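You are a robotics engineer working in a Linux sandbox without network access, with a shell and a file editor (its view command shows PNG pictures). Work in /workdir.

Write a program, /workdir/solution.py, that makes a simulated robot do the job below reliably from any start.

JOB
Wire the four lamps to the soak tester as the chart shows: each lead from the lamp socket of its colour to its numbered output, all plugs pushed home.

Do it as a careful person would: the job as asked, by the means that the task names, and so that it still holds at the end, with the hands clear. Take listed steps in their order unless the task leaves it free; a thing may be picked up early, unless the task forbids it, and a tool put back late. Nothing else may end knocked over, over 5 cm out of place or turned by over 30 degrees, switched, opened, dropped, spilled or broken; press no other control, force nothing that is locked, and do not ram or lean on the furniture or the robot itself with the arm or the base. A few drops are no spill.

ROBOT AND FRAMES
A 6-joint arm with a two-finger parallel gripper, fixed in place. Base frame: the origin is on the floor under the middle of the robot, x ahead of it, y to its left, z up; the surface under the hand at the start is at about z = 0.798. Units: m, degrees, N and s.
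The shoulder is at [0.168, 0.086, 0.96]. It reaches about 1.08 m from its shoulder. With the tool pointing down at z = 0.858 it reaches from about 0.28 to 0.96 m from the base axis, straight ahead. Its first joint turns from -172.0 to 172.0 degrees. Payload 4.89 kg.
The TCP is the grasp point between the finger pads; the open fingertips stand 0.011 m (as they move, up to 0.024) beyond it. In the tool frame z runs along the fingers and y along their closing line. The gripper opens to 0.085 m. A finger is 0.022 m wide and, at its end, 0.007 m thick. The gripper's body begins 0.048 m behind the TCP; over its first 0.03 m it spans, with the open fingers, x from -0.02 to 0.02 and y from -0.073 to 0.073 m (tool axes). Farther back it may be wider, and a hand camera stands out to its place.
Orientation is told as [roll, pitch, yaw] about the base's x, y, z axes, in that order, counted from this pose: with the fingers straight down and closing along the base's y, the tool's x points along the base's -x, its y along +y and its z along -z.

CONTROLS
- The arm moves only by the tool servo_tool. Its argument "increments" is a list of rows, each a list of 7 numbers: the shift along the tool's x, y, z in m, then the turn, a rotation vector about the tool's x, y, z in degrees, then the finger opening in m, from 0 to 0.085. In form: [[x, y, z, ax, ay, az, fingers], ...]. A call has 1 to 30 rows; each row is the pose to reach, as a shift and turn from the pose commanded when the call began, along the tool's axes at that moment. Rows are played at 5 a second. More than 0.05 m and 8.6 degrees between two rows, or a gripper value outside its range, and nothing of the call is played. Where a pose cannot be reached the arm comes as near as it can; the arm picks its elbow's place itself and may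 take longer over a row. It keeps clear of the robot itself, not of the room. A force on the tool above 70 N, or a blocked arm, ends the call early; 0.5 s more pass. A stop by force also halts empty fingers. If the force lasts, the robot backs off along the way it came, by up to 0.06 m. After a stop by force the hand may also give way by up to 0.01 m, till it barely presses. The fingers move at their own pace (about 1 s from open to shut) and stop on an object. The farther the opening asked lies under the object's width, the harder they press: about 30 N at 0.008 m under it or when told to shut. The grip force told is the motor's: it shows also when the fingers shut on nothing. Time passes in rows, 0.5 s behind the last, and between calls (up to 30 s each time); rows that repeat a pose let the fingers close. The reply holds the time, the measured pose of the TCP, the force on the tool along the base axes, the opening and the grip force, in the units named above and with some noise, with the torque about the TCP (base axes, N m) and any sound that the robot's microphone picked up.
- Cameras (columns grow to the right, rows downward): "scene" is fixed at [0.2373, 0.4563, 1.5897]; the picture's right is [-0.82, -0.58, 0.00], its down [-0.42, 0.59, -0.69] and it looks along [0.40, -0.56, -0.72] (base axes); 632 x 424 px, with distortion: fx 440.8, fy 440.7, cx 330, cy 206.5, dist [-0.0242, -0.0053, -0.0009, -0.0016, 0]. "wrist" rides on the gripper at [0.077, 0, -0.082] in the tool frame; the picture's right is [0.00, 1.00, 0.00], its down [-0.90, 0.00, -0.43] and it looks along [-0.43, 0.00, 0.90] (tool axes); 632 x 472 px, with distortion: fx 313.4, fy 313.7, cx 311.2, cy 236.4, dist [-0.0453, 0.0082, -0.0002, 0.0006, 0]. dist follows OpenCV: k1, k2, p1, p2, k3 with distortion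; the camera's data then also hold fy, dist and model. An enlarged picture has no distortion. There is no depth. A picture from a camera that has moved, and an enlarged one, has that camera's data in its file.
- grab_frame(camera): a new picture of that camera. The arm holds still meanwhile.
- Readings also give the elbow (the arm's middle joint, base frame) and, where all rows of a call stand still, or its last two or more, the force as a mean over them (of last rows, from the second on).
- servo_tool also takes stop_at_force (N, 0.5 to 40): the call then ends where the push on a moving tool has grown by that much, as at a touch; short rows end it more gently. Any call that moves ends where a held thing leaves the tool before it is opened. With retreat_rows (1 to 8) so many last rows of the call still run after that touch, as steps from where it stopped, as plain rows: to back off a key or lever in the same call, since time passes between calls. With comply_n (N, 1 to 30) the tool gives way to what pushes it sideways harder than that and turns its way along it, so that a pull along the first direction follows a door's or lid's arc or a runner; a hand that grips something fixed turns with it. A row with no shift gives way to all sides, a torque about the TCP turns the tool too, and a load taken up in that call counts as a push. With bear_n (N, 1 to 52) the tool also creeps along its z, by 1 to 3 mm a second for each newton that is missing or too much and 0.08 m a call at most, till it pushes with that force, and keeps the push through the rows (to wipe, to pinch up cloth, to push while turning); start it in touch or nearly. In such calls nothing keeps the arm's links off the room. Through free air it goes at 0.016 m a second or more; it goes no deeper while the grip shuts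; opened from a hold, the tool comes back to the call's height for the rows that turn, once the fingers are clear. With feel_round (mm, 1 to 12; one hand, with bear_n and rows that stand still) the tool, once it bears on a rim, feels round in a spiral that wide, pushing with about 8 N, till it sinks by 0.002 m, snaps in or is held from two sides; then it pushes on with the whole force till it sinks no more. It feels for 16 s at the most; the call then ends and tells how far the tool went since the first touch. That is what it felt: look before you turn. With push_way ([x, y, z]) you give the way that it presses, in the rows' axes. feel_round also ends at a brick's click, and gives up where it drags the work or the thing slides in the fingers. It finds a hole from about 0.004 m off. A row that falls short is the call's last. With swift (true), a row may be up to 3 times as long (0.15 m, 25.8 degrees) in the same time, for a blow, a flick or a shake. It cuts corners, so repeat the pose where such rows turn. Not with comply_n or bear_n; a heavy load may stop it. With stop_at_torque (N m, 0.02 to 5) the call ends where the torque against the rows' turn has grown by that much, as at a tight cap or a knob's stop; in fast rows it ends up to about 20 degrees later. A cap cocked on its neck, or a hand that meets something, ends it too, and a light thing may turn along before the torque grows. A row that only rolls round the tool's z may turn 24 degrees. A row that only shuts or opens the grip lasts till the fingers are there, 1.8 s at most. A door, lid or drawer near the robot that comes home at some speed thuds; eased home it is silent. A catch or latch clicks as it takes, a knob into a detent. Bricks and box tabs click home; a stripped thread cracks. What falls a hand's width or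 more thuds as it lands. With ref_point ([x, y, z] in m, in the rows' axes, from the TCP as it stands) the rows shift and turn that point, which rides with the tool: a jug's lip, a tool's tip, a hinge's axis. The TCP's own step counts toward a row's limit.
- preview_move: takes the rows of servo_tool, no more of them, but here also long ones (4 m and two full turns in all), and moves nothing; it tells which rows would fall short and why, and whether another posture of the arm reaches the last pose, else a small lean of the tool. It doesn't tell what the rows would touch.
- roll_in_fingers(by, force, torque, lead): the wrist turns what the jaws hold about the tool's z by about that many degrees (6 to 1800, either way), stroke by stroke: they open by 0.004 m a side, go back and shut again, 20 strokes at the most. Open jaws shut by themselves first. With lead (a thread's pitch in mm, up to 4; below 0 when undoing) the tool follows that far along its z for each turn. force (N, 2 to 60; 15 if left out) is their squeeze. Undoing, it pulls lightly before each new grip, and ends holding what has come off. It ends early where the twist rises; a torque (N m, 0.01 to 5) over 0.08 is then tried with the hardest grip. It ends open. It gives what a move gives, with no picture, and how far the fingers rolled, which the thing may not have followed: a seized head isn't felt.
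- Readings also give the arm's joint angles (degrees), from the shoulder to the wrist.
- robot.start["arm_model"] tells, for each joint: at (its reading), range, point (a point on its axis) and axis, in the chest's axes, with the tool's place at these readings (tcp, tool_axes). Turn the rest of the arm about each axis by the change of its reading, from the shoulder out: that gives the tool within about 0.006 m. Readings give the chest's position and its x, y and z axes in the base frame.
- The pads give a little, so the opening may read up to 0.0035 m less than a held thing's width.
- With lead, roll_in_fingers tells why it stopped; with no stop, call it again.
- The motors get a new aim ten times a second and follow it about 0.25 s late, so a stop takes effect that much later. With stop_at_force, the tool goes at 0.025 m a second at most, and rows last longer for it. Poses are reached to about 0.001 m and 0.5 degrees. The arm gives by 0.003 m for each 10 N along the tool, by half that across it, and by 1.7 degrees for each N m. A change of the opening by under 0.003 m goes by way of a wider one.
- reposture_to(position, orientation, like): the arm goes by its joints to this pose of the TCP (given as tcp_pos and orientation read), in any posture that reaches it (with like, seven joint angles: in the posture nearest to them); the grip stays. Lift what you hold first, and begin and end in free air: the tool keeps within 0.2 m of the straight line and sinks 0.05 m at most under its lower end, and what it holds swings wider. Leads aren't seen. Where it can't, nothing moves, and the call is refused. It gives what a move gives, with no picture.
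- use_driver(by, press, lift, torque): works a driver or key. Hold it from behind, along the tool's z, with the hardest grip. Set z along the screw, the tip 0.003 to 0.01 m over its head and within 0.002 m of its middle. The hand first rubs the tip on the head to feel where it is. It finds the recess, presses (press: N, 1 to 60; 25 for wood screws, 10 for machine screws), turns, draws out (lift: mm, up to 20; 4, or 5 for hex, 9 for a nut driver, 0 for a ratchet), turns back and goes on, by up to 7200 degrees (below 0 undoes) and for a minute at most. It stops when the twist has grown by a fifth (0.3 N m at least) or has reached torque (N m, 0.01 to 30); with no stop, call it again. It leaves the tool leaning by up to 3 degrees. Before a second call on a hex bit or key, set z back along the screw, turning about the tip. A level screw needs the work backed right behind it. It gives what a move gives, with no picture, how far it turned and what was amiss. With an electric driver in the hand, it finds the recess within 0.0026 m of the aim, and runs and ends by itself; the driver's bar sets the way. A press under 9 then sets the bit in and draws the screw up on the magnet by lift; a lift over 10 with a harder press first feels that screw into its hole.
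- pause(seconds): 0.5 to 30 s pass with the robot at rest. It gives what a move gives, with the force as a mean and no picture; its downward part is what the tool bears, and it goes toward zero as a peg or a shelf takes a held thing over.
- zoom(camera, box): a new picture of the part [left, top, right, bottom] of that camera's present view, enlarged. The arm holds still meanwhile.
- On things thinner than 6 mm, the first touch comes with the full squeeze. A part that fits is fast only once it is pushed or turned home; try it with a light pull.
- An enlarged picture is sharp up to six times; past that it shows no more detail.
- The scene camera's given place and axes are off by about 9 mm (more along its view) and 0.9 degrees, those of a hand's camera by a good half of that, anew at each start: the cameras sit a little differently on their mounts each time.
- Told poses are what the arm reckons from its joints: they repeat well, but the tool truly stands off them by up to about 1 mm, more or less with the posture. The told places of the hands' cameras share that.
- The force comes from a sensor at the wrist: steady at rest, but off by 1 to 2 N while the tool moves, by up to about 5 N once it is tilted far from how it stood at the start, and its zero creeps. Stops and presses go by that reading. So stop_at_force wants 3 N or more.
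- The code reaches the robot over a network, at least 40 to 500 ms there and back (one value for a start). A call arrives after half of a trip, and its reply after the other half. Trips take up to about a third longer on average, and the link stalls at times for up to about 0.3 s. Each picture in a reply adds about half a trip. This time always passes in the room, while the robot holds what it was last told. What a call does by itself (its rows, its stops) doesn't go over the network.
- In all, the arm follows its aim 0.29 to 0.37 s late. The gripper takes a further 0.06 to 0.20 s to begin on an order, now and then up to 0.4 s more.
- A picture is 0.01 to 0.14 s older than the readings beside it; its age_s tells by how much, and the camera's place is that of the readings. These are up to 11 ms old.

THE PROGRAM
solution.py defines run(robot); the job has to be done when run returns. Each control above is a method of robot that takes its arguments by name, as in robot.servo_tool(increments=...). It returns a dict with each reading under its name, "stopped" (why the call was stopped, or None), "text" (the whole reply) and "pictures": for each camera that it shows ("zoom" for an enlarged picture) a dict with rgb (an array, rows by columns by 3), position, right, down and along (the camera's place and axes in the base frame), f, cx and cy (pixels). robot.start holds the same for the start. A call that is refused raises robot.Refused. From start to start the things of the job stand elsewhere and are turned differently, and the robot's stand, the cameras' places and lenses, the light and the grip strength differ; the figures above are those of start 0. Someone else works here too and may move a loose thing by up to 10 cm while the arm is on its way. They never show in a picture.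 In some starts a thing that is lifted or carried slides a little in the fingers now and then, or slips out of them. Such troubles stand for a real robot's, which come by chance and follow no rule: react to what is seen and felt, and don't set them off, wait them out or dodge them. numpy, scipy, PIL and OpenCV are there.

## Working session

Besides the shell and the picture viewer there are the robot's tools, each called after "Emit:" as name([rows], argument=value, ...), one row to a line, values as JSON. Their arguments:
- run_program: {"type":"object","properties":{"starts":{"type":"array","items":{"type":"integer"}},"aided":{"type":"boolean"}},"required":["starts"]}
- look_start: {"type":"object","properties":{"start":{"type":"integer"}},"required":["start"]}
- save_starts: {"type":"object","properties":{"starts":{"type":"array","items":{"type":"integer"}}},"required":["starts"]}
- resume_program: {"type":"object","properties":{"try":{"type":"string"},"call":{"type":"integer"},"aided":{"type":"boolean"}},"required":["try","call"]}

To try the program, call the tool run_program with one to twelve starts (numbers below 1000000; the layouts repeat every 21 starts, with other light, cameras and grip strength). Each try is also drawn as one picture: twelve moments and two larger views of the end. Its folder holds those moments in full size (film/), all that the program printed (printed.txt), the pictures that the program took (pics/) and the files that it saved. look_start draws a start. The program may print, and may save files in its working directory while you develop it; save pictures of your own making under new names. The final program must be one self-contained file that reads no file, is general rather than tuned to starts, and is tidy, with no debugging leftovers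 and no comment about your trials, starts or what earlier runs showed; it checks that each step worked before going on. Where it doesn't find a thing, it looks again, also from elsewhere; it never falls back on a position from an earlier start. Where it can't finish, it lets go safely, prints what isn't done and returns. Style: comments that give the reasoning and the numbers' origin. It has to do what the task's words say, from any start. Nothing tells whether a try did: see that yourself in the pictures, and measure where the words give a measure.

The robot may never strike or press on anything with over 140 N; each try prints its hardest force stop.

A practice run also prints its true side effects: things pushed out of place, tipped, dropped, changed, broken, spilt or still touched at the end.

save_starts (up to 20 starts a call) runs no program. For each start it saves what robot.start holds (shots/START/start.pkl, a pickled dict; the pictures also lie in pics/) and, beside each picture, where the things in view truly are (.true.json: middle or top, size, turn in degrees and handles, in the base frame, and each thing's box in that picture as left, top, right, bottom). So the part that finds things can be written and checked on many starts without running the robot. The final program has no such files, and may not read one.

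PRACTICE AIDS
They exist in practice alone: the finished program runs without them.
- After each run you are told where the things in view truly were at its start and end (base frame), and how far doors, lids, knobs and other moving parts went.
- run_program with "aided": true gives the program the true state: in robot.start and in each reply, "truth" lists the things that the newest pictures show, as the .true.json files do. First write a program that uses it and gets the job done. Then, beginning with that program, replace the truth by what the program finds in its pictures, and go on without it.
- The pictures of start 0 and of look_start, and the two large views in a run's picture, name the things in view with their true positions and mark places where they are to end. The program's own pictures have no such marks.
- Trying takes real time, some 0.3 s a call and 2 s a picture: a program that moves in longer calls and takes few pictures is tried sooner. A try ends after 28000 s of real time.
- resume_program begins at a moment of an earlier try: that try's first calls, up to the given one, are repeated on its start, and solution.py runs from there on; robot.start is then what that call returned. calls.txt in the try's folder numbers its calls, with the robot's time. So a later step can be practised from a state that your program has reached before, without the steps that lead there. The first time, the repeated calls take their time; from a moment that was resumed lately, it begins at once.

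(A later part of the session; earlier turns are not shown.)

```bash
cd /workdir && sed -n 330,765p src/g_job.py
```

```text
        if self.strayed:  # it must not stay on the lamps, to be taken for another lead's free end
            if self.fetch_from_lamps(socket):
                return
            self.move_by_cord(colour, [self.fixture.at([-0.11, y, STRIP_Z]) for y in (0.12, -0.12)])
        if not (self.fetch_from_table(socket)
                or self.move_by_cord(colour, self.table_places(colour)) and self.fetch_from_table(socket)):
            self.strayed = True  # so the next try searches the lamps too
            raise Trouble(f"no loose {colour} lead can be had")

    # ---- laying the free end

    def lamp_before(self, socket):
        """The y of the lamp that stands in the socket's column."""
        return min(LAMP_Y, key=lambda y: abs(y - SOCKETS[socket, 1]))

    def landing(self, socket, laying):
        """Where to let the free end down.  The cord draws it a fifth of the way to the output's column."""
        (x, aside), lamp = self.LANDINGS[laying % len(self.LANDINGS)], self.lamp_before(socket)
        return self.fixture.at([x, lamp + aside - (SOCKETS[socket, 1] - lamp) / 5, STRIP_Z])

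    def descent(self, target, hang, socket, final, heading):
        """Stations of the held plug.  It stands the free one on the target and circles down about it
        at the lead's length, so that the free one tips over after it and is never pushed."""
        mouth = self.fixture.sockets[socket]
        down, end = target + (PLUG_HALF + PIN - 0.002) * UP - hang, mouth + 0.06 * UP
        first = unit(down - target)
        sweep = turn_of(turn_onto(first, unit(end - target)))
        circle = [target + radius * turn(sweep * share) @ first
                  for share, radius in ((0.25, 0.243), (0.5, 0.248), (0.75, 0.25))]
        # The plug's back leans towards the target, so the cord falls that way, clear of the hand.
        tilt = np.cross(UP, level(target - mouth))
        swivel = turn_of(turn_onto(level(final[:, 2]), self.fixture.heading(heading)))
        return [(place, turn(tilt * lean) @ turn(swivel * share) @ final)
                for place, lean, share in zip([down, *circle, end], (32, 32, 30, 25, 0), (1, 1, 1, 0.5, 0))]

    def lay(self, socket, laying):
        """Lift the lead clear, let its free end down on a lamp, and go on to the socket."""
        arm, fixture, centre = self.arm, self.fixture, self.held.centre
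        # A board that stands close leaves the upper arm little room, so the end may have to land further on.
        for final, further, heading in itertools.product(
                self.plugging_axes(socket), (0, 0.015, 0.03, 0.05), self.HANG_HEADINGS):
            target = self.landing(socket, laying) + further * fixture.x
            # The cord leaves the held plug upwards and arches over, so the free plug hangs about here from it.
            hang = 0.055 * fixture.heading(heading - 30) - 0.21 * UP
            stations = self.descent(target, hang, socket, final, heading)
            if self.hoist(np.r_[stations[0][0][:2], fixture.pose[2] + self.CARRY_Z], stations):
                break
        else:
            raise Trouble("no clear way to lift the lead")
        log("laying", further, heading, fixture.local(final[:, 2] + fixture.pose[:3]))  # DEV
        arm.rest(6.0)  # the swing takes this long to die away
        if not self.has_plug():
            raise Trouble("the plug has slipped")
        hang = self.hanging(self.colour(socket), hang)
        self.leftward = hang @ fixture.y > 0.005
        (down, _), *circle = self.descent(target, hang, socket, final, heading)
        if not self.bench.clear([(down, arm.aim_r), *circle], centre, margin=0.0):
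            (down, _), *circle = stations
        arm.glide([down + 0.02 * UP, down], centre, step=0.012)
        arm.move(circle, centre, step=0.02)

    def hoist(self, above, then):
        """Raise the held lead until it hangs free, and take its plug across to a place from which
        that can follow the stations `then`.  False if there is no such way."""
        arm, fixture, centre, r = self.arm, self.fixture, self.held.centre, then[0][1]
        start, end = (arm.aim_p + 0.03 * UP, arm.aim_r), (above - r @ centre, r)
        q, q_end, onward = arm.joints_along([start]), arm.model.solve(*end), arm.rows(then, centre, start=end)
        if q is None or q_end is None or not self.bench.passable(onward, q_end, 0.002):
            return False
        plug, z = self.held.placed(arm.aim_p, arm.aim_r), fixture.local(above)[2]
        y, spin, over = fixture.local(plug.centre)[1], 0.0, -0.09
        if abs(plug.pin[2]) < 0.7:
            # A lead that lies stretched out is lifted over its free end, and turned only when it hangs.
            # So that end is neither dragged nor swung against the board.  The wrist has room to the left.
            spin = (turn_of(turn_onto(level(r @ self.held.pin), level(plug.pin)))[2] + 90) % 360 - 90
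            over = min(0.1, fixture.local(plug.along(-0.24))[0])
        # On the table it stays 6 cm beside the board, and 10 cm where the arches hang out, as far as the arm reaches.
        beside = 0.31 if y > 0 else 0.35
        lanes = [y] if abs(y) < 0.25 else np.sign(y) * np.arange(max(abs(y), beside), 0.309, -0.04)
        for x, share, lane in itertools.product((-0.09, -0.04, 0.02, 0.08), (1, 0.8, 0.6, 0), lanes):
            top, *turning = [(fixture.at([x + t * max(0.0, over - x), lane, z]), turn(UP * t * spin) @ r)
                             for t in np.linspace(share, 0, 4)]
            top = (top[0] - top[1] @ centre, top[1])
            rising, turning = arm.swing(*top, start, q[0]), arm.rows(turning, centre, start=top)
            if rising and self.bench.clear([start, *rising, *turning, end, *onward], margin=0.002):
                log("hoist", x, share, round(lane - y, 3), round(spin), round(over, 2))  # DEV
                arm.lift([start, *rising])
                arm.move(turning)
                arm.glide([above], centre)
                return True
        return False

    def hanging(self, colour, hang):
        """Where the free plug hangs, from the held one; `hang` if it is not to be seen."""
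        held = self.held.placed(self.arm.p, self.arm.r).centre
        view = self.camera.zoom(held + hang, 0.09)
        sockets = [self.bench.plug_in(socket) for socket in range(16)]
        for pixel, half_width in sorted(thick_spots(view, colour), key=lambda spot: -spot[1]):
            ray = view.rays(pixel)[0]
            guess = view.p + ray * (held[2] + hang[2] - view.p[2]) / ray[2]
            if (0.7 < half_width / (PLUG_R * view.scale(guess)) < 1.3 and not in_line(view, ray, sockets)
                    and np.linalg.norm(guess - held - hang) < 0.09):
                plug = fit_plug([view], colour, Plug(guess, -UP), reach=0.005, slack=(0.004, 5.0))
                return (plug.centre if plug.support > 0.6 else guess) - held
        return hang

    def carry_to(self, socket, anchor):
        """Take the second end to its socket, over the arches of the leads already there."""
        arm, r = self.arm, self.plugging_axes(socket)[0]
        here, mouth = self.held.placed(arm.aim_p, arm.aim_r).centre, self.fixture.sockets[socket]
        slack = here + 0.03 * UP + 0.015 * level(self.fixture.sockets[anchor] - here)
        top = mouth + 0.11 * UP - 0.03 * level(r[:, 2])
        self.go([(slack, arm.aim_r, 0.015), (top, r)], self.held.centre, step=0.025)
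        self.stand_off(socket)

    def stand_off(self, socket):
        """Come down short of the socket.  Going on level from there, the hand pushes other
        cords aside, where from above it would press them down and catch them under the plug."""
        r, hover = self.arm.aim_r, self.fixture.sockets[socket] + self.HOVER * UP
        for back in (0.035, 0.02, 0.0):
            stations = [(hover - back * level(r[:, 2]), r)]
            if self.bench.clear(stations + [(hover, r)], self.held.tip, margin=0.001):
                return self.arm.move(stations, self.held.tip, step=0.025)

    # ---- plugging in

    def plugging_axes(self, socket):
        """All tool axes that get the held plug home, or else far enough in to stand for a fresh grip."""
        for depth in (PIN, 0.006):
            options = list(self.bench.plugging_axes(self.held, socket, depth))
            if options:
                return options
        raise Trouble("the plug sits badly in the fingers")

    def line_up(self, socket):
        """Hover over the socket and measure the plug in the fingers.  Gives the socket's
        place, corrected sideways by the same picture, and the tool axes."""
        arm, mouth, hidden = self.arm, self.fixture.sockets[socket], 0
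        for _ in range(5):
            r = min(self.plugging_axes(socket), key=lambda r: np.linalg.norm(turn_of(arm.aim_r.T @ r)))
            if np.linalg.norm(turn_of(arm.aim_r.T @ r)) > 45:
                raise Trouble("the plug sits badly in the fingers")
            arm.move([(mouth + self.HOVER * UP, r)], self.held.tip, step=0.015, rest=2)
            arm.recentre()
            view = self.camera.zoom(mouth + 0.022 * UP, 0.04)
            if not self.has_plug():
                raise Trouble("the plug has slipped")
            seen = fit_held(view, self.colour(socket), self.held.placed(arm.p, arm.r))
            seen, across = seen and seen.seen_from(arm.p, arm.r), np.cross([0, 1, 0], self.held.pin)
            log("held:", seen and "slide %.1f depth %.1f y %.1f tilt %.1f" % ((seen.tip - self.held.tip) @ self.held.pin * 1e3, (seen.tip - self.held.tip) @ across * 1e3, seen.centre[1] * 1e3, np.degrees(np.arcsin(seen.pin @ across))))  # DEV
            # Half a pad's width off, it would not be held: then another cord has spoilt the picture.
            if seen is None or abs((seen.centre - self.held.centre) @ across) > FINGER_HALF:
                hidden += 1
                if hidden == 2:
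                    break
                self.stand_off(socket)
            elif abs((seen.tip - self.held.tip) @ across) < 0.0015 and abs(seen.pin @ across) < 0.07:
                # That depth and a tilt of 4 degrees are within the picture's doubt.
                self.held = Plug(seen.centre - across * ((seen.centre - self.held.centre) @ across), self.held.pin)
                break
            else:
                self.held = Plug(seen.centre, seen.pin * [1, 0, 1])
        ring = find_ring(view, socket, mouth, 0.004)
        log("ring", None if ring is None else (ring - mouth) @ np.c_[level(r[:, 2]), r[:, 1]] * 1e3)  # DEV
        if ring is None:  # then the fingers' middle is the better guide
            self.held = Plug(self.held.centre * [1, 0, 1], self.held.pin)
            return mouth, r
        return mouth + r[:, 1] * ((ring - mouth) @ r[:, 1]), r

    def push(self, mouth, r, depth):
        """Aim the pin this deep into a socket; gives the depth reached.  The arm yields by
        about 0.45 mm for each newton, so the aim sets the force."""
        arm = self.arm
        poses = arm.rows([(mouth - depth * UP, r)], self.held.tip, 0.003)
        if not arm.play(poses + poses[-1:] * 2) and not self.has_plug():
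            raise Trouble(f"the plug left the fingers: {arm.stopped}")
        log("push", round(depth * 1e3, 1), (self.held.placed(arm.p, arm.r).tip - mouth) @ np.c_[level(r[:, 2]), r[:, 1], UP] * 1e3, arm.force)  # DEV
        return mouth[2] - self.held.placed(arm.p, arm.r).tip[2]

    def insert(self, mouth, r):
        """Feel for the socket and push the pin in; gives the place where it went in, or None."""
        arm = self.arm
        # The picture tells least along the fingers' heading, so the pin tries that way first.
        for ahead, aside in ((0, 0), (2, 0), (-2, 0), (0, 2), (0, -2), (4, 0), (-4, 0),
                             (2, 2), (-2, -2), (2, -2), (-2, 2), (6, 0), (-6, 0)):
            aim = mouth + (ahead * level(r[:, 2]) + aside * r[:, 1]) * 1e-3
            lifted = np.r_[(arm.aim_p + arm.aim_r @ self.held.tip)[:2], mouth[2] + 0.003]
            arm.move([(lifted, r), (aim + 0.003 * UP, r)], self.held.tip, step=0.008)
            # The socket's face stops the pin within 1 mm and its rim within 2.  Its mouth lets
            # the pin in under about 6 N, and the plug snaps home under about 12 N.
            if all(self.push(aim, r, depth) > least
                   for depth, least in ((0.0045, 0.001), (0.007, 0.0022), (0.0155, 0.005))):
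                return aim
        return None

    def pull(self, socket):
        """Draw the held plug straight up, out of the socket."""
        arm = self.arm
        pops = arm.sounds["pop"]
        arm.play(arm.rows([(arm.p + 0.025 * UP, arm.aim_r)], step=0.005))
        popped, arm.sounds["pop"] = arm.sounds["pop"] > pops, pops  # this pop is meant
        if not popped and not self.has_plug():
            self.held = None
            raise Trouble("the fingers slipped off the plug")
        self.bench.seated.discard(socket)

    def plug_in(self, socket):
        """Push the held plug home.  If it stops short, another cord may be caught under it
        or under the fingers, so it is drawn out and brought up again from the side."""
        arm = self.arm
        for last in (False, False, True):
            mouth, r = self.line_up(socket)
            room = next(self.bench.plugging_axes(self.held, socket), None) is not None
            snaps, aim = arm.sounds["snap"], self.insert(mouth, r)
            if aim is not None:
                self.bench.seated.add(socket)
                if arm.sounds["snap"] == snaps:
                    self.push(aim, r, 0.02)
                home = self.ease_off(aim, r) > self.HOME and arm.sounds["snap"] > snaps
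                if home or last or not room:
                    break
            self.pull(socket)
            self.stand_off(socket)
        else:
            raise Trouble("the pin does not find the socket")
        self.withdraw()
        if not home:  # the fingertips may have been in the way
            self.attempt("Pressing a plug home", self.press_home, socket)
        if arm.sounds["snap"] == snaps:
            self.unplug(socket)
            raise Trouble("the plug does not snap home")

    def ease_off(self, mouth, r):
        """Take the push back to about 2 N, so that the opening hand does not spring; gives the pin's depth."""
        return self.push(mouth, r, mouth[2] - self.held.placed(self.arm.p, self.arm.r).tip[2] + 0.001)

    def hold(self, socket, higher=0.0, heading=-40):
        """Take hold of the plug that stands in a socket.  At the tester, the fingers point as nearly
        along `heading` as they can; along the row of outputs they might lie on a neighbour's cord."""
        arm, plug = self.arm, Plug(self.bench.plug_in(socket).along(-higher), -UP)
        wanted = self.fixture.heading(0 if socket < 8 else heading)
        for slant in (SLANT, 35, 30):
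            r = max(self.bench.plugging_axes(Grip(plug, self.fixture.x, slant).held, socket),
                    key=lambda r: level(r[:, 2]) @ wanted, default=None)
            if r is not None:
                break
        else:
            raise Trouble("there is no room to take hold of the plug")
        grip = Grip(plug, -level(r[:, 2]), slant)
        arm.opening = grip.opening
        self.travel(*grip.backed(BACK_OFF))
        if not self.take(grip):
            if arm.width < PLUG_R:
                self.bench.seated.discard(socket)
            raise Trouble("the fingers found no plug in the socket")

    def press_home(self, socket):
        """Push a plug that stands in its socket to the end, with a grip 4 mm higher than usual."""
        self.hold(socket, 0.004)
        mouth, r = self.fixture.sockets[socket], self.arm.aim_r
        self.push(mouth, r, 0.018)  # 26 N if it is home already
        self.ease_off(mouth, r)
        self.withdraw()

    def unplug(self, socket):
        """Take hold of a seated plug and pull it out.  The cord keeps a bend that draws the free end
        aside, so the new grip is turned from the usual -68 degrees, against that drift."""
        self.hold(socket, heading=-84 if self.leftward else -40)
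        self.pull(socket)

    # ---- mishaps

    def lying(self, place, heading, slant=SLANT):
        """A grip on a plug that lies flat, 1 mm over a place in the fixture's frame."""
        return Grip(Plug(self.fixture.at(place) + (PLUG_R + 0.001) * UP, self.fixture.heading(heading)), UP, slant)

    def lay_out(self):
        """Lift the held lead clear and draw it out along a free lane of the table, to be gripped afresh."""
        arm, fixture, centre = self.arm, self.fixture, self.held.centre
        for lane in self.lanes:
            for heading in np.sign(lane) * np.array([-35, -70, 35, 70]):
                grip = self.lying([0.13, lane, TABLE_Z], heading, 70)  # steep, to keep the wrist off the table
                # The free end touches down at about x = -0.14; from then on it is only ever pulled.
                down = [(grip.p + grip.r @ centre - back * fixture.x + up * UP, grip.r)
                        for back, up in ((0.2, 0.25), (0.07, 0.17), (0, 0.03))]
                if self.hoist(fixture.at([-0.07, lane, self.CARRY_Z]), down):
                    arm.rest(4.0)
                    arm.move(down, centre, step=0.02)
                    arm.feel(grip.p, grip.r, 4)
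                    self.strayed = not self.has_anything()
                    return self.withdraw()
        raise Trouble("no clear way to a free lane")

    def set_down(self, y=None):
        """Lower the held plug onto the lamp nearest to this y, or to the hand, to be gripped afresh."""
        arm = self.arm
        y = self.fixture.local(arm.aim_p)[1] if y is None else y
        place = [-0.095, min(STRIP_Y, key=lambda strip: abs(strip - y)), STRIP_Z]
        risen = (arm.aim_p + max(0.03, 0.1 - self.fixture.local(arm.aim_p)[2]) * UP, arm.aim_r)
        grips = [self.lying(place, heading) for heading in range(0, 360, 30)]
        for grip in sorted(grips, key=lambda grip: np.linalg.norm(turn_of(arm.aim_r.T @ grip.r))):
            stations = [risen, (grip.p + 0.07 * UP, grip.r), (grip.p + 0.025 * UP, grip.r)]
            if self.bench.clear(stations):
                arm.move(stations, step=0.025, rest=1)
                arm.feel(grip.p, grip.r, 4)
                break
        self.withdraw()

    def attempt(self, what, step, *arguments, put_down=()):
        """Run a step.  After a mishap in it, tell so, put down what the fingers still hold in the
        first of the given ways that works, and draw back for the next try."""
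        try:
            step(*arguments)
            return True
        except self.mishaps as trouble:
            print(f"{what}: {trouble}.")
        self.arm.rest(0.5)
        for tidy in [*put_down, self.withdraw] if self.bench else []:
            try:
                (tidy if self.held is not None and self.has_anything() else self.withdraw)()
                break
            except self.mishaps as trouble:
                print(f"Letting go: {trouble}.")
        self.note_tugs()
        return False

    def note_tugs(self):
        """A cord that holds the hand back can draw its plugs up by 2 mm, which makes no pop and looks
        like a plug that merely leans.  So the leads within reach of a jolt are pressed again at the end."""
        while self.arm.jolts:
            place = self.arm.jolts.pop()
            for lead in self.wiring.items():
                arch = self.fixture.at(SOCKETS[list(lead)].mean(0) + 0.06 * UP)
                if np.linalg.norm(arch - place) < 0.18:  # half the arch's span, and the hand up to its camera
                    self.tugged |= self.bench.seated.intersection(lead)

    # ---- the order of work

    def first_end(self, output, anchor, laying):
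        """Put a lead into the output, with its free end laid ready.  The lead is a loose one,
        or the one in socket `anchor`, whose free end cannot be had as it lies."""
        if anchor is None:
            self.fetch(output)
        else:
            self.unplug(anchor)
        self.strayed = True  # until it is in the socket or back on the table
        self.lay(output, laying)
        self.plug_in(output)
        self.strayed = output not in self.bench.seated

    def second_end(self, anchor, socket):
        """Put the free end of the lead in socket `anchor` into its own socket."""
        found = (found for found in self.plugs_on_lamps(self.colour(socket), SOCKETS[anchor, 1])
                 if np.linalg.norm(found[0].centre - self.fixture.sockets[anchor]) < CORD_LENGTH)
        plug, views = next(found, (None, None))
        if plug:
            self.leftward = self.fixture.local(plug.centre)[1] > self.lamp_before(anchor) + 0.02
        # A plug that lies among the sockets may have its cord round another.
        free = plug and self.fixture.local(plug.centre)[0] < -0.035 and self.missed(plug) < 2
        grip = free and self.best_grip(plug, socket)
        if not grip:
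            self.stuck = True
            raise Trouble("the free end cannot be gripped where it lies")
        self.pick(grip, socket, views)
        self.carry_to(socket, anchor)
        self.plug_in(socket)

    def wire(self, output):
        """Connect one output to its lamp socket, from whatever state its lead is in."""
        lamp, seated, what = self.wiring[output], self.bench.seated, f"Output {output - 7}"
        layings, fumbles, self.stuck = 0, 0, False
        while self.arm.time < self.TIME_LIMIT:
            if self.arm.sounds["pop"]:  # some plug was pulled out by its cord
                self.attempt("Checking the plugs", self.inspect)
            anchor = next((socket for socket in (output, lamp) if socket in seated), None)
            if output in seated and lamp in seated:
                return
            if anchor is not None and not self.stuck and fumbles < 3:
                self.attempt(what, self.second_end, anchor, output + lamp - anchor,
                             put_down=[functools.partial(self.set_down, SOCKETS[anchor, 1])])
                fumbles += 1
            elif layings < 2 * len(self.LANDINGS):
                self.attempt(what, self.first_end, output, anchor, layings, put_down=[self.lay_out, self.set_down])
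                layings, fumbles, self.stuck = layings + 1, 0, False
            else:
                return

    def inspect(self):
        """Look whether all plugs are still home.  Each was heard and felt to snap in, so one that is
        hidden from all sides is pressed again only if a pop was heard that nothing else explains."""
        pops = self.arm.sounds.pop("pop", 0)
        shown = {socket: set() for socket in self.bench.seated}
        for heading, slant in ((0, 45), (-30, 42), (30, 42), (-60, 45), (60, 45), (0, 34)):
            for y in LAMP_Y:
                near = [s for s in shown if abs(SOCKETS[s, 1] - y) < PITCH and not shown[s] & {"home", "empty"}]
                if near:
                    view = self.picture(self.fixture.at([0.04, y, 0.025]), heading, slant, 0.27, 0.065)
                    for s in near:
                        shown[s].add(socket_shows(view, s, self.colour(s), self.fixture.sockets[s]))
                    log("inspect", heading, slant, y, {s: shown[s] for s in near if "home" not in shown[s]})  # DEV
        empty = {s for s in shown if "empty" in shown[s]}
        high = {s for s in shown if "high" in shown[s] and not shown[s] & {"home", "empty"}}
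        hidden = {s for s in shown if shown[s] == {None}}
        log("verdict", pops, empty, high, hidden)  # DEV
        self.bench.seated -= empty
        doubtful = high | self.tugged | (hidden if pops > len(empty | high) else set())
        self.tugged = set()
        for socket in sorted(doubtful & self.bench.seated):
            self.attempt("A plug that may not be home", self.press_home, socket)

    def unwired(self):
        return [output for output, lamp in self.wiring.items() if not {output, lamp} <= self.bench.seated]

    def work(self):
        if not any(self.attempt("Finding the fixture and the chart", self.survey, aside) for aside in (0, 15, -15, 0)):
            return
        for _ in range(3):
            # From the last output to the first, so that the hand has the free ones to lean over.
            for output in sorted(self.unwired(), reverse=True):
                self.wire(output)
            checked = self.attempt("Checking the plugs", self.inspect) and not (self.arm.sounds["pop"] or self.tugged)
            if checked and not self.unwired() or self.arm.time > self.TIME_LIMIT:
                break
        self.attempt("Leaving", self.aim, self.fixture.at([0.04, 0, 0]), 0, 30, 0.42)


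def run(robot):
    job = Job(robot)
    job.work()
    if not job.wiring:
        print("Not done: the lamp board or the chart could not be made out, so nothing was wired.")
    for output in job.unwired():
        lamp = job.wiring[output]
        print(f"Not done: lamp {'ABCD'[lamp // 2]}, {job.colour(lamp)} lead, to output {output - 7}.")
    if job.wiring and not job.unwired():
        print("All eight leads are plugged in as the chart shows.")
```

Emit:
run_program(starts=[116,117,118,119,120,121,122,123,124,135,126,131])

```text
start 116: the program ran to its end; ended at 943 s after 481 calls; force stops 0; side effects: none; picture: runs/042_start116/film.png
truly, at the start (base frame, m): orange test lead middle [0.608, 0.073, 0.743]; orange plug middle [0.461, 0.075, 0.747], turned -91.0 degrees; orange plug middle [0.755, 0.069, 0.747], turned -91.0 degrees; blue test lead middle [0.711, -0.487, 0.743]; blue plug middle [0.565, -0.492, 0.747], turned -88.0 degrees; blue plug middle [0.858, -0.48, 0.747], turned -88.0 degrees; orange test lead middle [0.736, 0.146, 0.743]; orange plug middle [0.593, 0.141, 0.747], turned -87.0 degrees; orange plug middle [0.88, 0.155, 0.747], turned -85.0 degrees; blue test lead middle [0.687, -0.558, 0.745]; blue plug middle [0.546, -0.536, 0.747], turned -102.0 degrees; blue plug middle [0.83, -0.56, 0.747], turned -91.0 degrees; orange test lead middle [0.693, 0.214, 0.744]; orange plug middle [0.548, 0.187, 0.747], turned -82.0 degrees; orange plug middle [0.838, 0.237, 0.747], turned -82.0 degrees; blue test lead middle [0.641, -0.551, 0.743]
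truly, at the end (base frame, m): orange test lead middle [0.674, -0.09, 0.852]; orange plug middle [0.725, -0.12, 0.813], turned -141.0 degrees; orange plug middle [0.644, 0.0, 0.809], turned 70.0 degrees; blue test lead middle [0.691, -0.056, 0.88]; blue plug middle [0.725, 0.0, 0.814], turned -166.0 degrees; blue plug middle [0.645, -0.06, 0.808], turned 84.0 degrees; orange test lead middle [0.676, -0.427, 0.848]; orange plug middle [0.725, -0.42, 0.813], turned -157.0 degrees; orange plug middle [0.644, -0.36, 0.809], turned 91.0 degrees; blue test lead middle [0.694, -0.374, 0.873]; blue plug middle [0.644, -0.42, 0.808], turned 153.0 degrees; blue plug middle [0.724, -0.3, 0.814], turned 119.0 degrees; orange test lead middle [0.696, -0.232, 0.881]; orange plug middle [0.725, -0.18, 0.813], turned -121.0 degrees; orange plug middle [0.645, -0.24, 0.808], turned 45.0 degrees; blue test lead middle [0.677, -0.369, 0.854]
All eight leads are plugged in as the chart shows.

start 117: the program ran to its end; ended at 917 s after 505 calls; force stops 0; side effects: none; picture: runs/042_start117/film.png
truly, at the start (base frame, m): orange test lead middle [0.634, 0.15, 0.743]; orange plug middle [0.489, 0.126, 0.747], turned -81.0 degrees; orange plug middle [0.779, 0.173, 0.747], turned -81.0 degrees; blue test lead middle [0.654, -0.458, 0.743]; blue plug middle [0.509, -0.444, 0.747], turned -100.0 degrees; blue plug middle [0.8, -0.465, 0.747], turned -95.0 degrees; orange test lead middle [0.53, 0.163, 0.743]; orange plug middle [0.387, 0.147, 0.747], turned -83.0 degrees; orange plug middle [0.673, 0.18, 0.747], turned -83.0 degrees; blue test lead middle [0.534, -0.486, 0.743]; blue plug middle [0.392, -0.467, 0.748], turned -99.0 degrees; blue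 plug middle [0.677, -0.503, 0.748], turned -97.0 degrees; orange test lead middle [0.537, 0.228, 0.743]; orange plug middle [0.391, 0.217, 0.747], turned -86.0 degrees; orange plug middle [0.684, 0.237, 0.747], turned -86.0 degrees; blue test lead middle [0.613, -0.534, 0.743]
truly, at the end (base frame, m): orange test lead middle [0.63, -0.38, 0.845]; orange plug middle [0.675, -0.371, 0.814], turned -141.0 degrees; orange plug middle [0.596, -0.31, 0.809], turned 82.0 degrees; blue test lead middle [0.649, -0.332, 0.875]; blue plug middle [0.675, -0.251, 0.813], turned -159.0 degrees; blue plug middle [0.596, -0.37, 0.809], turned 77.0 degrees; orange test lead middle [0.637, -0.186, 0.878]; orange plug middle [0.675, -0.13, 0.813], turned -153.0 degrees; orange plug middle [0.595, -0.19, 0.808], turned 60.0 degrees; blue test lead middle [0.628, -0.198, 0.858]; blue plug middle [0.675, -0.191, 0.813], turned -150.0 degrees; blue plug middle [0.595, -0.13, 0.808], turned 72.0 degrees; orange test lead middle [0.626, -0.037, 0.853]; orange plug middle [0.675, -0.07, 0.813], turned -143.0 degrees; orange plug middle [0.595, 0.05, 0.808], turned 81.0 degrees; blue test lead middle [0.634, -0.316, 0.862]
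All eight leads are plugged in as the chart shows.

start 118: the program ran to its end; ended at 879 s after 509 calls; force stops 0; side effects: none; picture: runs/042_start118/film.png
truly, at the start (base frame, m): orange test lead middle [0.329, 0.455, 0.743]; orange plug middle [0.22, 0.357, 0.747], turned -48.0 degrees; orange plug middle [0.439, 0.552, 0.747], turned -48.0 degrees; blue test lead middle [0.755, 0.043, 0.743]; blue plug middle [0.657, -0.066, 0.747], turned -42.0 degrees; blue plug middle [0.853, 0.152, 0.747], turned -42.0 degrees; orange test lead middle [0.301, 0.487, 0.743]; orange plug middle [0.199, 0.386, 0.747], turned -45.0 degrees; orange plug middle [0.402, 0.589, 0.747], turned -45.0 degrees; blue test lead middle [0.795, 0.027, 0.743]; blue plug middle [0.696, -0.078, 0.747], turned -43.0 degrees; blue plug middle [0.892, 0.132, 0.747], turned -43.0 degrees; orange test lead middle [0.304, 0.59, 0.743]; orange plug middle [0.215, 0.472, 0.747], turned -37.0 degrees; orange plug middle [0.393, 0.706, 0.747], turned -37.0 degrees; blue test lead middle [0.9, 0.07, 0.743]
truly, at the end (base frame, m): orange test lead middle [0.75, 0.142, 0.849]; orange plug middle [0.775, 0.18, 0.813], turned -95.0 degrees; orange plug middle [0.675, 0.166, 0.808], turned 123.0 degrees; blue test lead middle [0.493, 0.413, 0.88]; blue plug middle [0.477, 0.477, 0.813], turned -121.0 degrees; blue plug middle [0.463, 0.378, 0.808], turned 139.0 degrees; orange test lead middle [0.617, 0.284, 0.879]; orange plug middle [0.605, 0.35, 0.813], turned -108.0 degrees; orange plug middle [0.59, 0.251, 0.808], turned 113.0 degrees; blue test lead middle [0.703, 0.186, 0.865]; blue plug middle [0.634, 0.209, 0.809], turned -73.0 degrees; blue plug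 middle [0.732, 0.223, 0.813], turned 82.0 degrees; orange test lead middle [0.506, 0.383, 0.854]; orange plug middle [0.562, 0.392, 0.813], turned -97.0 degrees; orange plug middle [0.421, 0.421, 0.809], turned 125.0 degrees; blue test lead middle [0.728, 0.194, 0.875]
All eight leads are plugged in as the chart shows.

start 119: the program ran to its end; ended at 922 s after 477 calls; force stops 0; side effects: none; picture: runs/042_start119/film.png
truly, at the start (base frame, m): orange test lead middle [0.582, 0.193, 0.743]; orange plug middle [0.436, 0.179, 0.747], turned -85.0 degrees; orange plug middle [0.728, 0.206, 0.747], turned -85.0 degrees; blue test lead middle [0.514, -0.396, 0.743]; blue plug middle [0.368, -0.396, 0.747], turned -90.0 degrees; blue plug middle [0.661, -0.395, 0.747], turned -90.0 degrees; orange test lead middle [0.596, 0.254, 0.743]; orange plug middle [0.454, 0.232, 0.747], turned -81.0 degrees; orange plug middle [0.738, 0.277, 0.747], turned -81.0 degrees; blue test lead middle [0.503, -0.448, 0.743]; blue plug middle [0.36, -0.443, 0.747], turned -92.0 degrees; blue plug middle [0.647, -0.451, 0.747], turned -92.0 degrees; orange test lead middle [0.501, 0.291, 0.743]; orange plug middle [0.354, 0.291, 0.747], turned -90.0 degrees; orange plug middle [0.647, 0.291, 0.747], turned -90.0 degrees; blue test lead middle [0.624, -0.525, 0.743]
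truly, at the end (base frame, m): orange test lead middle [0.578, -0.33, 0.851]; orange plug middle [0.625, -0.32, 0.813], turned -142.0 degrees; orange plug middle [0.545, -0.26, 0.808], turned 75.0 degrees; blue test lead middle [0.588, 0.045, 0.881]; blue plug middle [0.625, 0.1, 0.813], turned -149.0 degrees; blue plug middle [0.545, 0.04, 0.808], turned 76.0 degrees; orange test lead middle [0.587, -0.135, 0.879]; orange plug middle [0.625, -0.08, 0.813], turned -151.0 degrees; orange plug middle [0.545, -0.14, 0.808], turned 73.0 degrees; blue test lead middle [0.576, -0.148, 0.852]; blue plug middle [0.625, -0.14, 0.813], turned -161.0 degrees; blue plug middle [0.545, -0.08, 0.808], turned 81.0 degrees; orange test lead middle [0.577, 0.014, 0.853]; orange plug middle [0.625, -0.02, 0.813], turned -141.0 degrees; orange plug middle [0.545, 0.1, 0.808], turned 82.0 degrees; blue test lead middle [0.598, -0.275, 0.877]
All eight leads are plugged in as the chart shows.

start 120: the program ran to its end; ended at 932 s after 477 calls; force stops 0; side effects: none; picture: runs/042_start120/film.png
truly, at the start (base frame, m): orange test lead middle [0.629, 0.075, 0.743]; orange plug middle [0.482, 0.079, 0.747], turned -92.0 degrees; orange plug middle [0.775, 0.069, 0.747], turned -92.0 degrees; blue test lead middle [0.703, -0.534, 0.743]; blue plug middle [0.56, -0.501, 0.747], turned -103.0 degrees; blue plug middle [0.846, -0.566, 0.747], turned -103.0 degrees; orange test lead middle [0.71, 0.119, 0.743]; orange plug middle [0.566, 0.11, 0.747], turned -86.0 degrees; orange plug middle [0.853, 0.129, 0.747], turned -86.0 degrees; blue test lead middle [0.586, -0.541, 0.743]; blue plug middle [0.442, -0.534, 0.747], turned -92.0 degrees;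 blue plug middle [0.729, -0.545, 0.747], turned -92.0 degrees; orange test lead middle [0.646, 0.222, 0.745]; orange plug middle [0.511, 0.165, 0.747], turned -66.0 degrees; orange plug middle [0.783, 0.275, 0.747], turned -74.0 degrees; blue test lead middle [0.589, -0.586, 0.743]
truly, at the end (base frame, m): orange test lead middle [0.688, -0.237, 0.88]; orange plug middle [0.725, -0.18, 0.813], turned -142.0 degrees; orange plug middle [0.645, -0.24, 0.808], turned 57.0 degrees; blue test lead middle [0.687, -0.056, 0.881]; blue plug middle [0.645, -0.06, 0.808], turned -104.0 degrees; blue plug middle [0.725, 0.0, 0.813], turned 22.0 degrees; orange test lead middle [0.677, -0.429, 0.85]; orange plug middle [0.725, -0.42, 0.813], turned -159.0 degrees; orange plug middle [0.645, -0.36, 0.808], turned 94.0 degrees; blue test lead middle [0.678, -0.247, 0.858]; blue plug middle [0.725, -0.24, 0.813], turned -159.0 degrees; blue plug middle [0.645, -0.18, 0.808], turned 87.0 degrees; orange test lead middle [0.676, -0.086, 0.855]; orange plug middle [0.725, -0.12, 0.813], turned -176.0 degrees; orange plug middle [0.645, 0.0, 0.808], turned 105.0 degrees; blue test lead middle [0.685, -0.366, 0.863]
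All eight leads are plugged in as the chart shows.

start 121: the program ran to its end; ended at 931 s after 506 calls; force stops 0; side effects: none; picture: runs/042_start121/film.png
truly, at the start (base frame, m): orange test lead middle [0.485, -0.22, 0.743]; orange plug middle [0.388, -0.109, 0.747], turned -137.0 degrees; orange plug middle [0.571, -0.339, 0.747], turned -146.0 degrees; blue test lead middle [0.034, -0.652, 0.746]; blue plug middle [-0.058, -0.54, 0.747], turned -133.0 degrees; blue plug middle [0.078, -0.787, 0.747], turned -172.0 degrees; orange test lead middle [0.557, -0.263, 0.743]; orange plug middle [0.464, -0.153, 0.747], turned -135.0 degrees; orange plug middle [0.639, -0.381, 0.747], turned -149.0 degrees; blue test lead middle [0.145, -0.73, 0.743]; blue plug middle [0.027, -0.65, 0.747], turned -130.0 degrees; blue plug middle [0.272, -0.798, 0.747], turned -115.0 degrees; orange test lead middle [0.561, -0.187, 0.743]; orange plug middle [0.474, -0.069, 0.747], turned -144.0 degrees; orange plug middle [0.648, -0.306, 0.747], turned -144.0 degrees; blue test lead middle [0.06, -0.717, 0.743]
truly, at the end (base frame, m): orange test lead middle [0.176, -0.642, 0.855]; orange plug middle [0.216, -0.668, 0.813], turned 174.0 degrees; orange plug middle [0.202, -0.569, 0.808], turned 6.0 degrees; blue test lead middle [0.221, -0.618, 0.874]; blue plug middle [0.159, -0.612, 0.808], turned 149.0 degrees; blue plug middle [0.301, -0.584, 0.813], turned -6.0 degrees; orange test lead middle [0.319, -0.511, 0.878]; orange plug middle [0.386, -0.498, 0.813], turned 168.0 degrees; orange plug middle [0.286, -0.485, 0.808], turned 18.0 degrees; blue test lead middle [0.447, -0.385, 0.879]; blue plug middle [0.414, -0.357, 0.808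], turned -140.0 degrees; blue plug middle [0.513, -0.372, 0.813], turned -31.0 degrees; orange test lead middle [0.417, -0.398, 0.854]; orange plug middle [0.428, -0.456, 0.813], turned 173.0 degrees; orange plug middle [0.456, -0.314, 0.808], turned 37.0 degrees; blue test lead middle [0.218, -0.598, 0.855]
All eight leads are plugged in as the chart shows.

start 122: the program ran to its end; ended at 978 s after 471 calls; force stops 0; side effects: none; picture: runs/042_start122/film.png
truly, at the start (base frame, m): orange test lead middle [0.631, 0.233, 0.743]; orange plug middle [0.485, 0.229, 0.747], turned -89.0 degrees; orange plug middle [0.778, 0.236, 0.747], turned -89.0 degrees; blue test lead middle [0.671, -0.338, 0.743]; blue plug middle [0.526, -0.358, 0.747], turned -82.0 degrees; blue plug middle [0.817, -0.317, 0.747], turned -82.0 degrees; orange test lead middle [0.625, 0.273, 0.743]; orange plug middle [0.481, 0.276, 0.747], turned -91.0 degrees; orange plug middle [0.768, 0.273, 0.747], turned -91.0 degrees; blue test lead middle [0.604, -0.392, 0.743]; blue plug middle [0.461, -0.404, 0.747], turned -85.0 degrees; blue plug middle [0.747, -0.377, 0.747], turned -85.0 degrees; orange test lead middle [0.582, 0.33, 0.743]; orange plug middle [0.436, 0.318, 0.747], turned -86.0 degrees; orange plug middle [0.728, 0.34, 0.747], turned -86.0 degrees; blue test lead middle [0.582, -0.444, 0.743]
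truly, at the end (base frame, m): orange test lead middle [0.687, -0.087, 0.879]; orange plug middle [0.725, -0.03, 0.813], turned -141.0 degrees; orange plug middle [0.645, -0.09, 0.808], turned 48.0 degrees; blue test lead middle [0.691, 0.093, 0.88]; blue plug middle [0.725, 0.15, 0.813], turned -161.0 degrees; blue plug middle [0.645, 0.09, 0.808], turned 86.0 degrees; orange test lead middle [0.679, -0.279, 0.852]; orange plug middle [0.725, -0.27, 0.813], turned -158.0 degrees; orange plug middle [0.646, -0.21, 0.809], turned 100.0 degrees; blue test lead middle [0.676, -0.097, 0.861]; blue plug middle [0.725, -0.09, 0.813], turned -160.0 degrees; blue plug middle [0.645, -0.03, 0.808], turned 81.0 degrees; orange test lead middle [0.677, 0.064, 0.854]; orange plug middle [0.725, 0.03, 0.813], turned -150.0 degrees; orange plug middle [0.645, 0.15, 0.808], turned 87.0 degrees; blue test lead middle [0.685, -0.216, 0.861]
All eight leads are plugged in as the chart shows.

start 123: the program ran to its end; ended at 967 s after 487 calls; force stops 0; side effects: none; picture: runs/042_start123/film.png
truly, at the start (base frame, m): orange test lead middle [0.68, 0.158, 0.743]; orange plug middle [0.536, 0.131, 0.747], turned -80.0 degrees; orange plug middle [0.824, 0.183, 0.747], turned -80.0 degrees; blue test lead middle [0.629, -0.477, 0.743]; blue plug middle [0.484, -0.459, 0.747], turned -97.0 degrees; blue plug middle [0.775, -0.494, 0.747], turned -97.0 degrees; orange test lead middle [0.593, 0.154, 0.745]; orange plug middle [0.449, 0.158, 0.747], turned -91.0 degrees; orange plug middle [0.735, 0.135, 0.747], turned -99.0 degrees; blue test lead middle [0.533, -0.506, 0.743]; blue plug middle [0.389, -0.501, 0.747], turned -92.0 degrees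; blue plug middle [0.677, -0.509, 0.747], turned -92.0 degrees; orange test lead middle [0.603, 0.212, 0.743]; orange plug middle [0.458, 0.236, 0.747], turned -99.0 degrees; orange plug middle [0.748, 0.188, 0.747], turned -99.0 degrees; blue test lead middle [0.575, -0.557, 0.743]
truly, at the end (base frame, m): orange test lead middle [0.628, -0.38, 0.852]; orange plug middle [0.675, -0.37, 0.814], turned -144.0 degrees; orange plug middle [0.594, -0.31, 0.808], turned 81.0 degrees; blue test lead middle [0.644, -0.33, 0.875]; blue plug middle [0.595, -0.37, 0.808], turned -135.0 degrees; blue plug middle [0.675, -0.25, 0.813], turned 39.0 degrees; orange test lead middle [0.634, -0.184, 0.879]; orange plug middle [0.675, -0.13, 0.813], turned -155.0 degrees; orange plug middle [0.594, -0.19, 0.808], turned 62.0 degrees; blue test lead middle [0.626, -0.198, 0.855]; blue plug middle [0.675, -0.19, 0.813], turned -156.0 degrees; blue plug middle [0.595, -0.13, 0.808], turned 74.0 degrees; orange test lead middle [0.626, -0.037, 0.854]; orange plug middle [0.675, -0.07, 0.813], turned -143.0 degrees; orange plug middle [0.595, 0.05, 0.808], turned 78.0 degrees; blue test lead middle [0.634, -0.316, 0.863]
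All eight leads are plugged in as the chart shows.

start 124: the program ran to its end; ended at 920 s after 483 calls; force stops 0; side effects: none; picture: runs/042_start124/film.png
truly, at the start (base frame, m): orange test lead middle [0.623, 0.086, 0.744]; orange plug middle [0.476, 0.074, 0.747], turned -86.0 degrees; orange plug middle [0.768, 0.107, 0.748], turned -77.0 degrees; blue test lead middle [0.624, -0.505, 0.743]; blue plug middle [0.478, -0.502, 0.747], turned -91.0 degrees; blue plug middle [0.771, -0.507, 0.747], turned -91.0 degrees; orange test lead middle [0.699, 0.102, 0.743]; orange plug middle [0.564, 0.151, 0.747], turned -109.0 degrees; orange plug middle [0.835, 0.055, 0.747], turned -108.0 degrees; blue test lead middle [0.7, -0.541, 0.743]; blue plug middle [0.557, -0.552, 0.747], turned -85.0 degrees; blue plug middle [0.843, -0.528, 0.747], turned -85.0 degrees; orange test lead middle [0.634, 0.19, 0.743]; orange plug middle [0.488, 0.187, 0.747], turned -89.0 degrees; orange plug middle [0.781, 0.192, 0.747], turned -89.0 degrees; blue test lead middle [0.674, -0.589, 0.743]
truly, at the end (base frame, m): orange test lead middle [0.68, -0.43, 0.85]; orange plug middle [0.725, -0.42, 0.813], turned -141.0 degrees; orange plug middle [0.645, -0.36, 0.808], turned 75.0 degrees; blue test lead middle [0.691, -0.055, 0.881]; blue plug middle [0.725, 0.001, 0.814], turned -167.0 degrees; blue plug middle [0.645, -0.06, 0.808], turned 93.0 degrees; orange test lead middle [0.688, -0.237, 0.878]; orange plug middle [0.725, -0.18, 0.813], turned -153.0 degrees; orange plug middle [0.645, -0.24, 0.808], turned 63.0 degrees; blue test lead middle [0.674, -0.366, 0.86]; blue plug middle [0.645, -0.3, 0.808], turned -124.0 degrees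; blue plug middle [0.725, -0.36, 0.813], turned 39.0 degrees; orange test lead middle [0.677, -0.087, 0.854]; orange plug middle [0.725, -0.12, 0.813], turned -141.0 degrees; orange plug middle [0.645, 0.0, 0.808], turned 80.0 degrees; blue test lead middle [0.701, -0.376, 0.876]
All eight leads are plugged in as the chart shows.

start 135: the program ran to its end; ended at 1012 s after 502 calls; force stops 0; side effects: none; picture: runs/042_start135/film.png
truly, at the start (base frame, m): orange test lead middle [0.558, -0.279, 0.743]; orange plug middle [0.455, -0.175, 0.747], turned -136.0 degrees; orange plug middle [0.66, -0.385, 0.747], turned -136.0 degrees; blue test lead middle [0.133, -0.709, 0.743]; blue plug middle [0.026, -0.609, 0.747], turned -133.0 degrees; blue plug middle [0.241, -0.809, 0.747], turned -133.0 degrees; orange test lead middle [0.589, -0.254, 0.743]; orange plug middle [0.491, -0.149, 0.747], turned -137.0 degrees; orange plug middle [0.689, -0.358, 0.747], turned -137.0 degrees; blue test lead middle [0.179, -0.797, 0.743]; blue plug middle [0.082, -0.69, 0.747], turned -137.0 degrees; blue plug middle [0.277, -0.902, 0.747], turned -137.0 degrees; orange test lead middle [0.708, -0.315, 0.743]; orange plug middle [0.613, -0.202, 0.747], turned -140.0 degrees; orange plug middle [0.801, -0.428, 0.747], turned -140.0 degrees; blue test lead middle [0.105, -0.795, 0.743]
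truly, at the end (base frame, m): orange test lead middle [0.246, -0.713, 0.853]; orange plug middle [0.287, -0.739, 0.813], turned 173.0 degrees; orange plug middle [0.272, -0.64, 0.809], turned 30.0 degrees; blue test lead middle [0.517, -0.457, 0.88]; blue plug middle [0.583, -0.442, 0.813], turned 159.0 degrees; blue plug middle [0.484, -0.427, 0.809], turned 39.0 degrees; orange test lead middle [0.389, -0.581, 0.878]; orange plug middle [0.456, -0.569, 0.813], turned 162.0 degrees; orange plug middle [0.357, -0.555, 0.808], turned 19.0 degrees; blue test lead middle [0.293, -0.686, 0.874]; blue plug middle [0.229, -0.682, 0.808], turned 177.0 degrees; blue plug middle [0.371, -0.653, 0.814], turned -6.0 degrees; orange test lead middle [0.482, -0.498, 0.881]; orange plug middle [0.541, -0.484, 0.813], turned 165.0 degrees; orange plug middle [0.441, -0.469, 0.809], turned 42.0 degrees; blue test lead middle [0.289, -0.669, 0.856]
Output 2: the fingers landed on something.
All eight leads are plugged in as the chart shows.

start 126: the program ran to its end; ended at 860 s after 483 calls; force stops 0; side effects: none; picture: runs/042_start126/film.png
truly, at the start (base frame, m): orange test lead middle [0.624, 0.036, 0.743]; orange plug middle [0.477, 0.023, 0.747], turned -79.0 degrees; orange plug middle [0.77, 0.027, 0.747], turned -95.0 degrees; blue test lead middle [0.605, -0.558, 0.743]; blue plug middle [0.458, -0.551, 0.747], turned -93.0 degrees; blue plug middle [0.751, -0.564, 0.747], turned -95.0 degrees; orange test lead middle [0.532, 0.064, 0.743]; orange plug middle [0.388, 0.059, 0.747], turned -87.0 degrees; orange plug middle [0.676, 0.067, 0.747], turned -89.0 degrees; blue test lead middle [0.663, -0.628, 0.743]; blue plug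 middle [0.52, -0.609, 0.747], turned -97.0 degrees; blue plug middle [0.806, -0.644, 0.747], turned -95.0 degrees; orange test lead middle [0.54, 0.122, 0.743]; orange plug middle [0.394, 0.115, 0.747], turned -88.0 degrees; orange plug middle [0.687, 0.127, 0.747], turned -88.0 degrees; blue test lead middle [0.571, -0.627, 0.745]
truly, at the end (base frame, m): orange test lead middle [0.628, -0.479, 0.844]; orange plug middle [0.675, -0.47, 0.813], turned -139.0 degrees; orange plug middle [0.595, -0.41, 0.808], turned 75.0 degrees; blue test lead middle [0.628, -0.299, 0.859]; blue plug middle [0.595, -0.23, 0.808], turned -100.0 degrees; blue plug middle [0.675, -0.29, 0.813], turned 21.0 degrees; orange test lead middle [0.636, -0.286, 0.879]; orange plug middle [0.675, -0.23, 0.813], turned -158.0 degrees; orange plug middle [0.595, -0.29, 0.808], turned 62.0 degrees; blue test lead middle [0.626, -0.415, 0.865]; blue plug middle [0.595, -0.35, 0.808], turned -120.0 degrees; blue plug middle [0.675, -0.41, 0.813], turned 35.0 degrees; orange test lead middle [0.626, -0.137, 0.855]; orange plug middle [0.675, -0.17, 0.813], turned -151.0 degrees; orange plug middle [0.594, -0.05, 0.809], turned 87.0 degrees; blue test lead middle [0.653, -0.103, 0.877]
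All eight leads are plugged in as the chart shows.

start 131: the program ran to its end; ended at 912 s after 483 calls; force stops 0; side effects: none; picture: runs/042_start131/film.png
truly, at the start (base frame, m): orange test lead middle [0.658, 0.092, 0.743]; orange plug middle [0.511, 0.086, 0.747], turned -88.0 degrees; orange plug middle [0.804, 0.095, 0.747], turned -88.0 degrees; blue test lead middle [0.64, -0.515, 0.743]; blue plug middle [0.494, -0.51, 0.747], turned -91.0 degrees; blue plug middle [0.787, -0.517, 0.747], turned -91.0 degrees; orange test lead middle [0.724, 0.126, 0.743]; orange plug middle [0.581, 0.132, 0.747], turned -92.0 degrees; orange plug middle [0.868, 0.122, 0.747], turned -92.0 degrees; blue test lead middle [0.657, -0.551, 0.743]; blue plug middle [0.513, -0.55, 0.747], turned -90.0 degrees; blue plug middle [0.801, -0.55, 0.747], turned -90.0 degrees; orange test lead middle [0.696, 0.178, 0.743]; orange plug middle [0.549, 0.167, 0.747], turned -86.0 degrees; orange plug middle [0.842, 0.188, 0.747], turned -86.0 degrees; blue test lead middle [0.732, -0.626, 0.743]
truly, at the end (base frame, m): orange test lead middle [0.73, -0.43, 0.85]; orange plug middle [0.775, -0.42, 0.813], turned -140.0 degrees; orange plug middle [0.695, -0.36, 0.808], turned 65.0 degrees; blue test lead middle [0.73, -0.25, 0.85]; blue plug middle [0.775, -0.24, 0.813], turned -158.0 degrees; blue plug middle [0.696, -0.18, 0.809], turned 96.0 degrees; orange test lead middle [0.738, -0.236, 0.879]; orange plug middle [0.775, -0.18, 0.813], turned -152.0 degrees; orange plug middle [0.696, -0.24, 0.808], turned 70.0 degrees; blue test lead middle [0.745, -0.057, 0.878]; blue plug middle [0.775, 0.0, 0.813], turned -159.0 degrees; blue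 plug middle [0.696, -0.06, 0.809], turned 84.0 degrees; orange test lead middle [0.728, -0.087, 0.854]; orange plug middle [0.775, -0.12, 0.813], turned -140.0 degrees; orange plug middle [0.695, 0.0, 0.808], turned 80.0 degrees; blue test lead middle [0.734, -0.366, 0.862]
All eight leads are plugged in as the chart shows.
```

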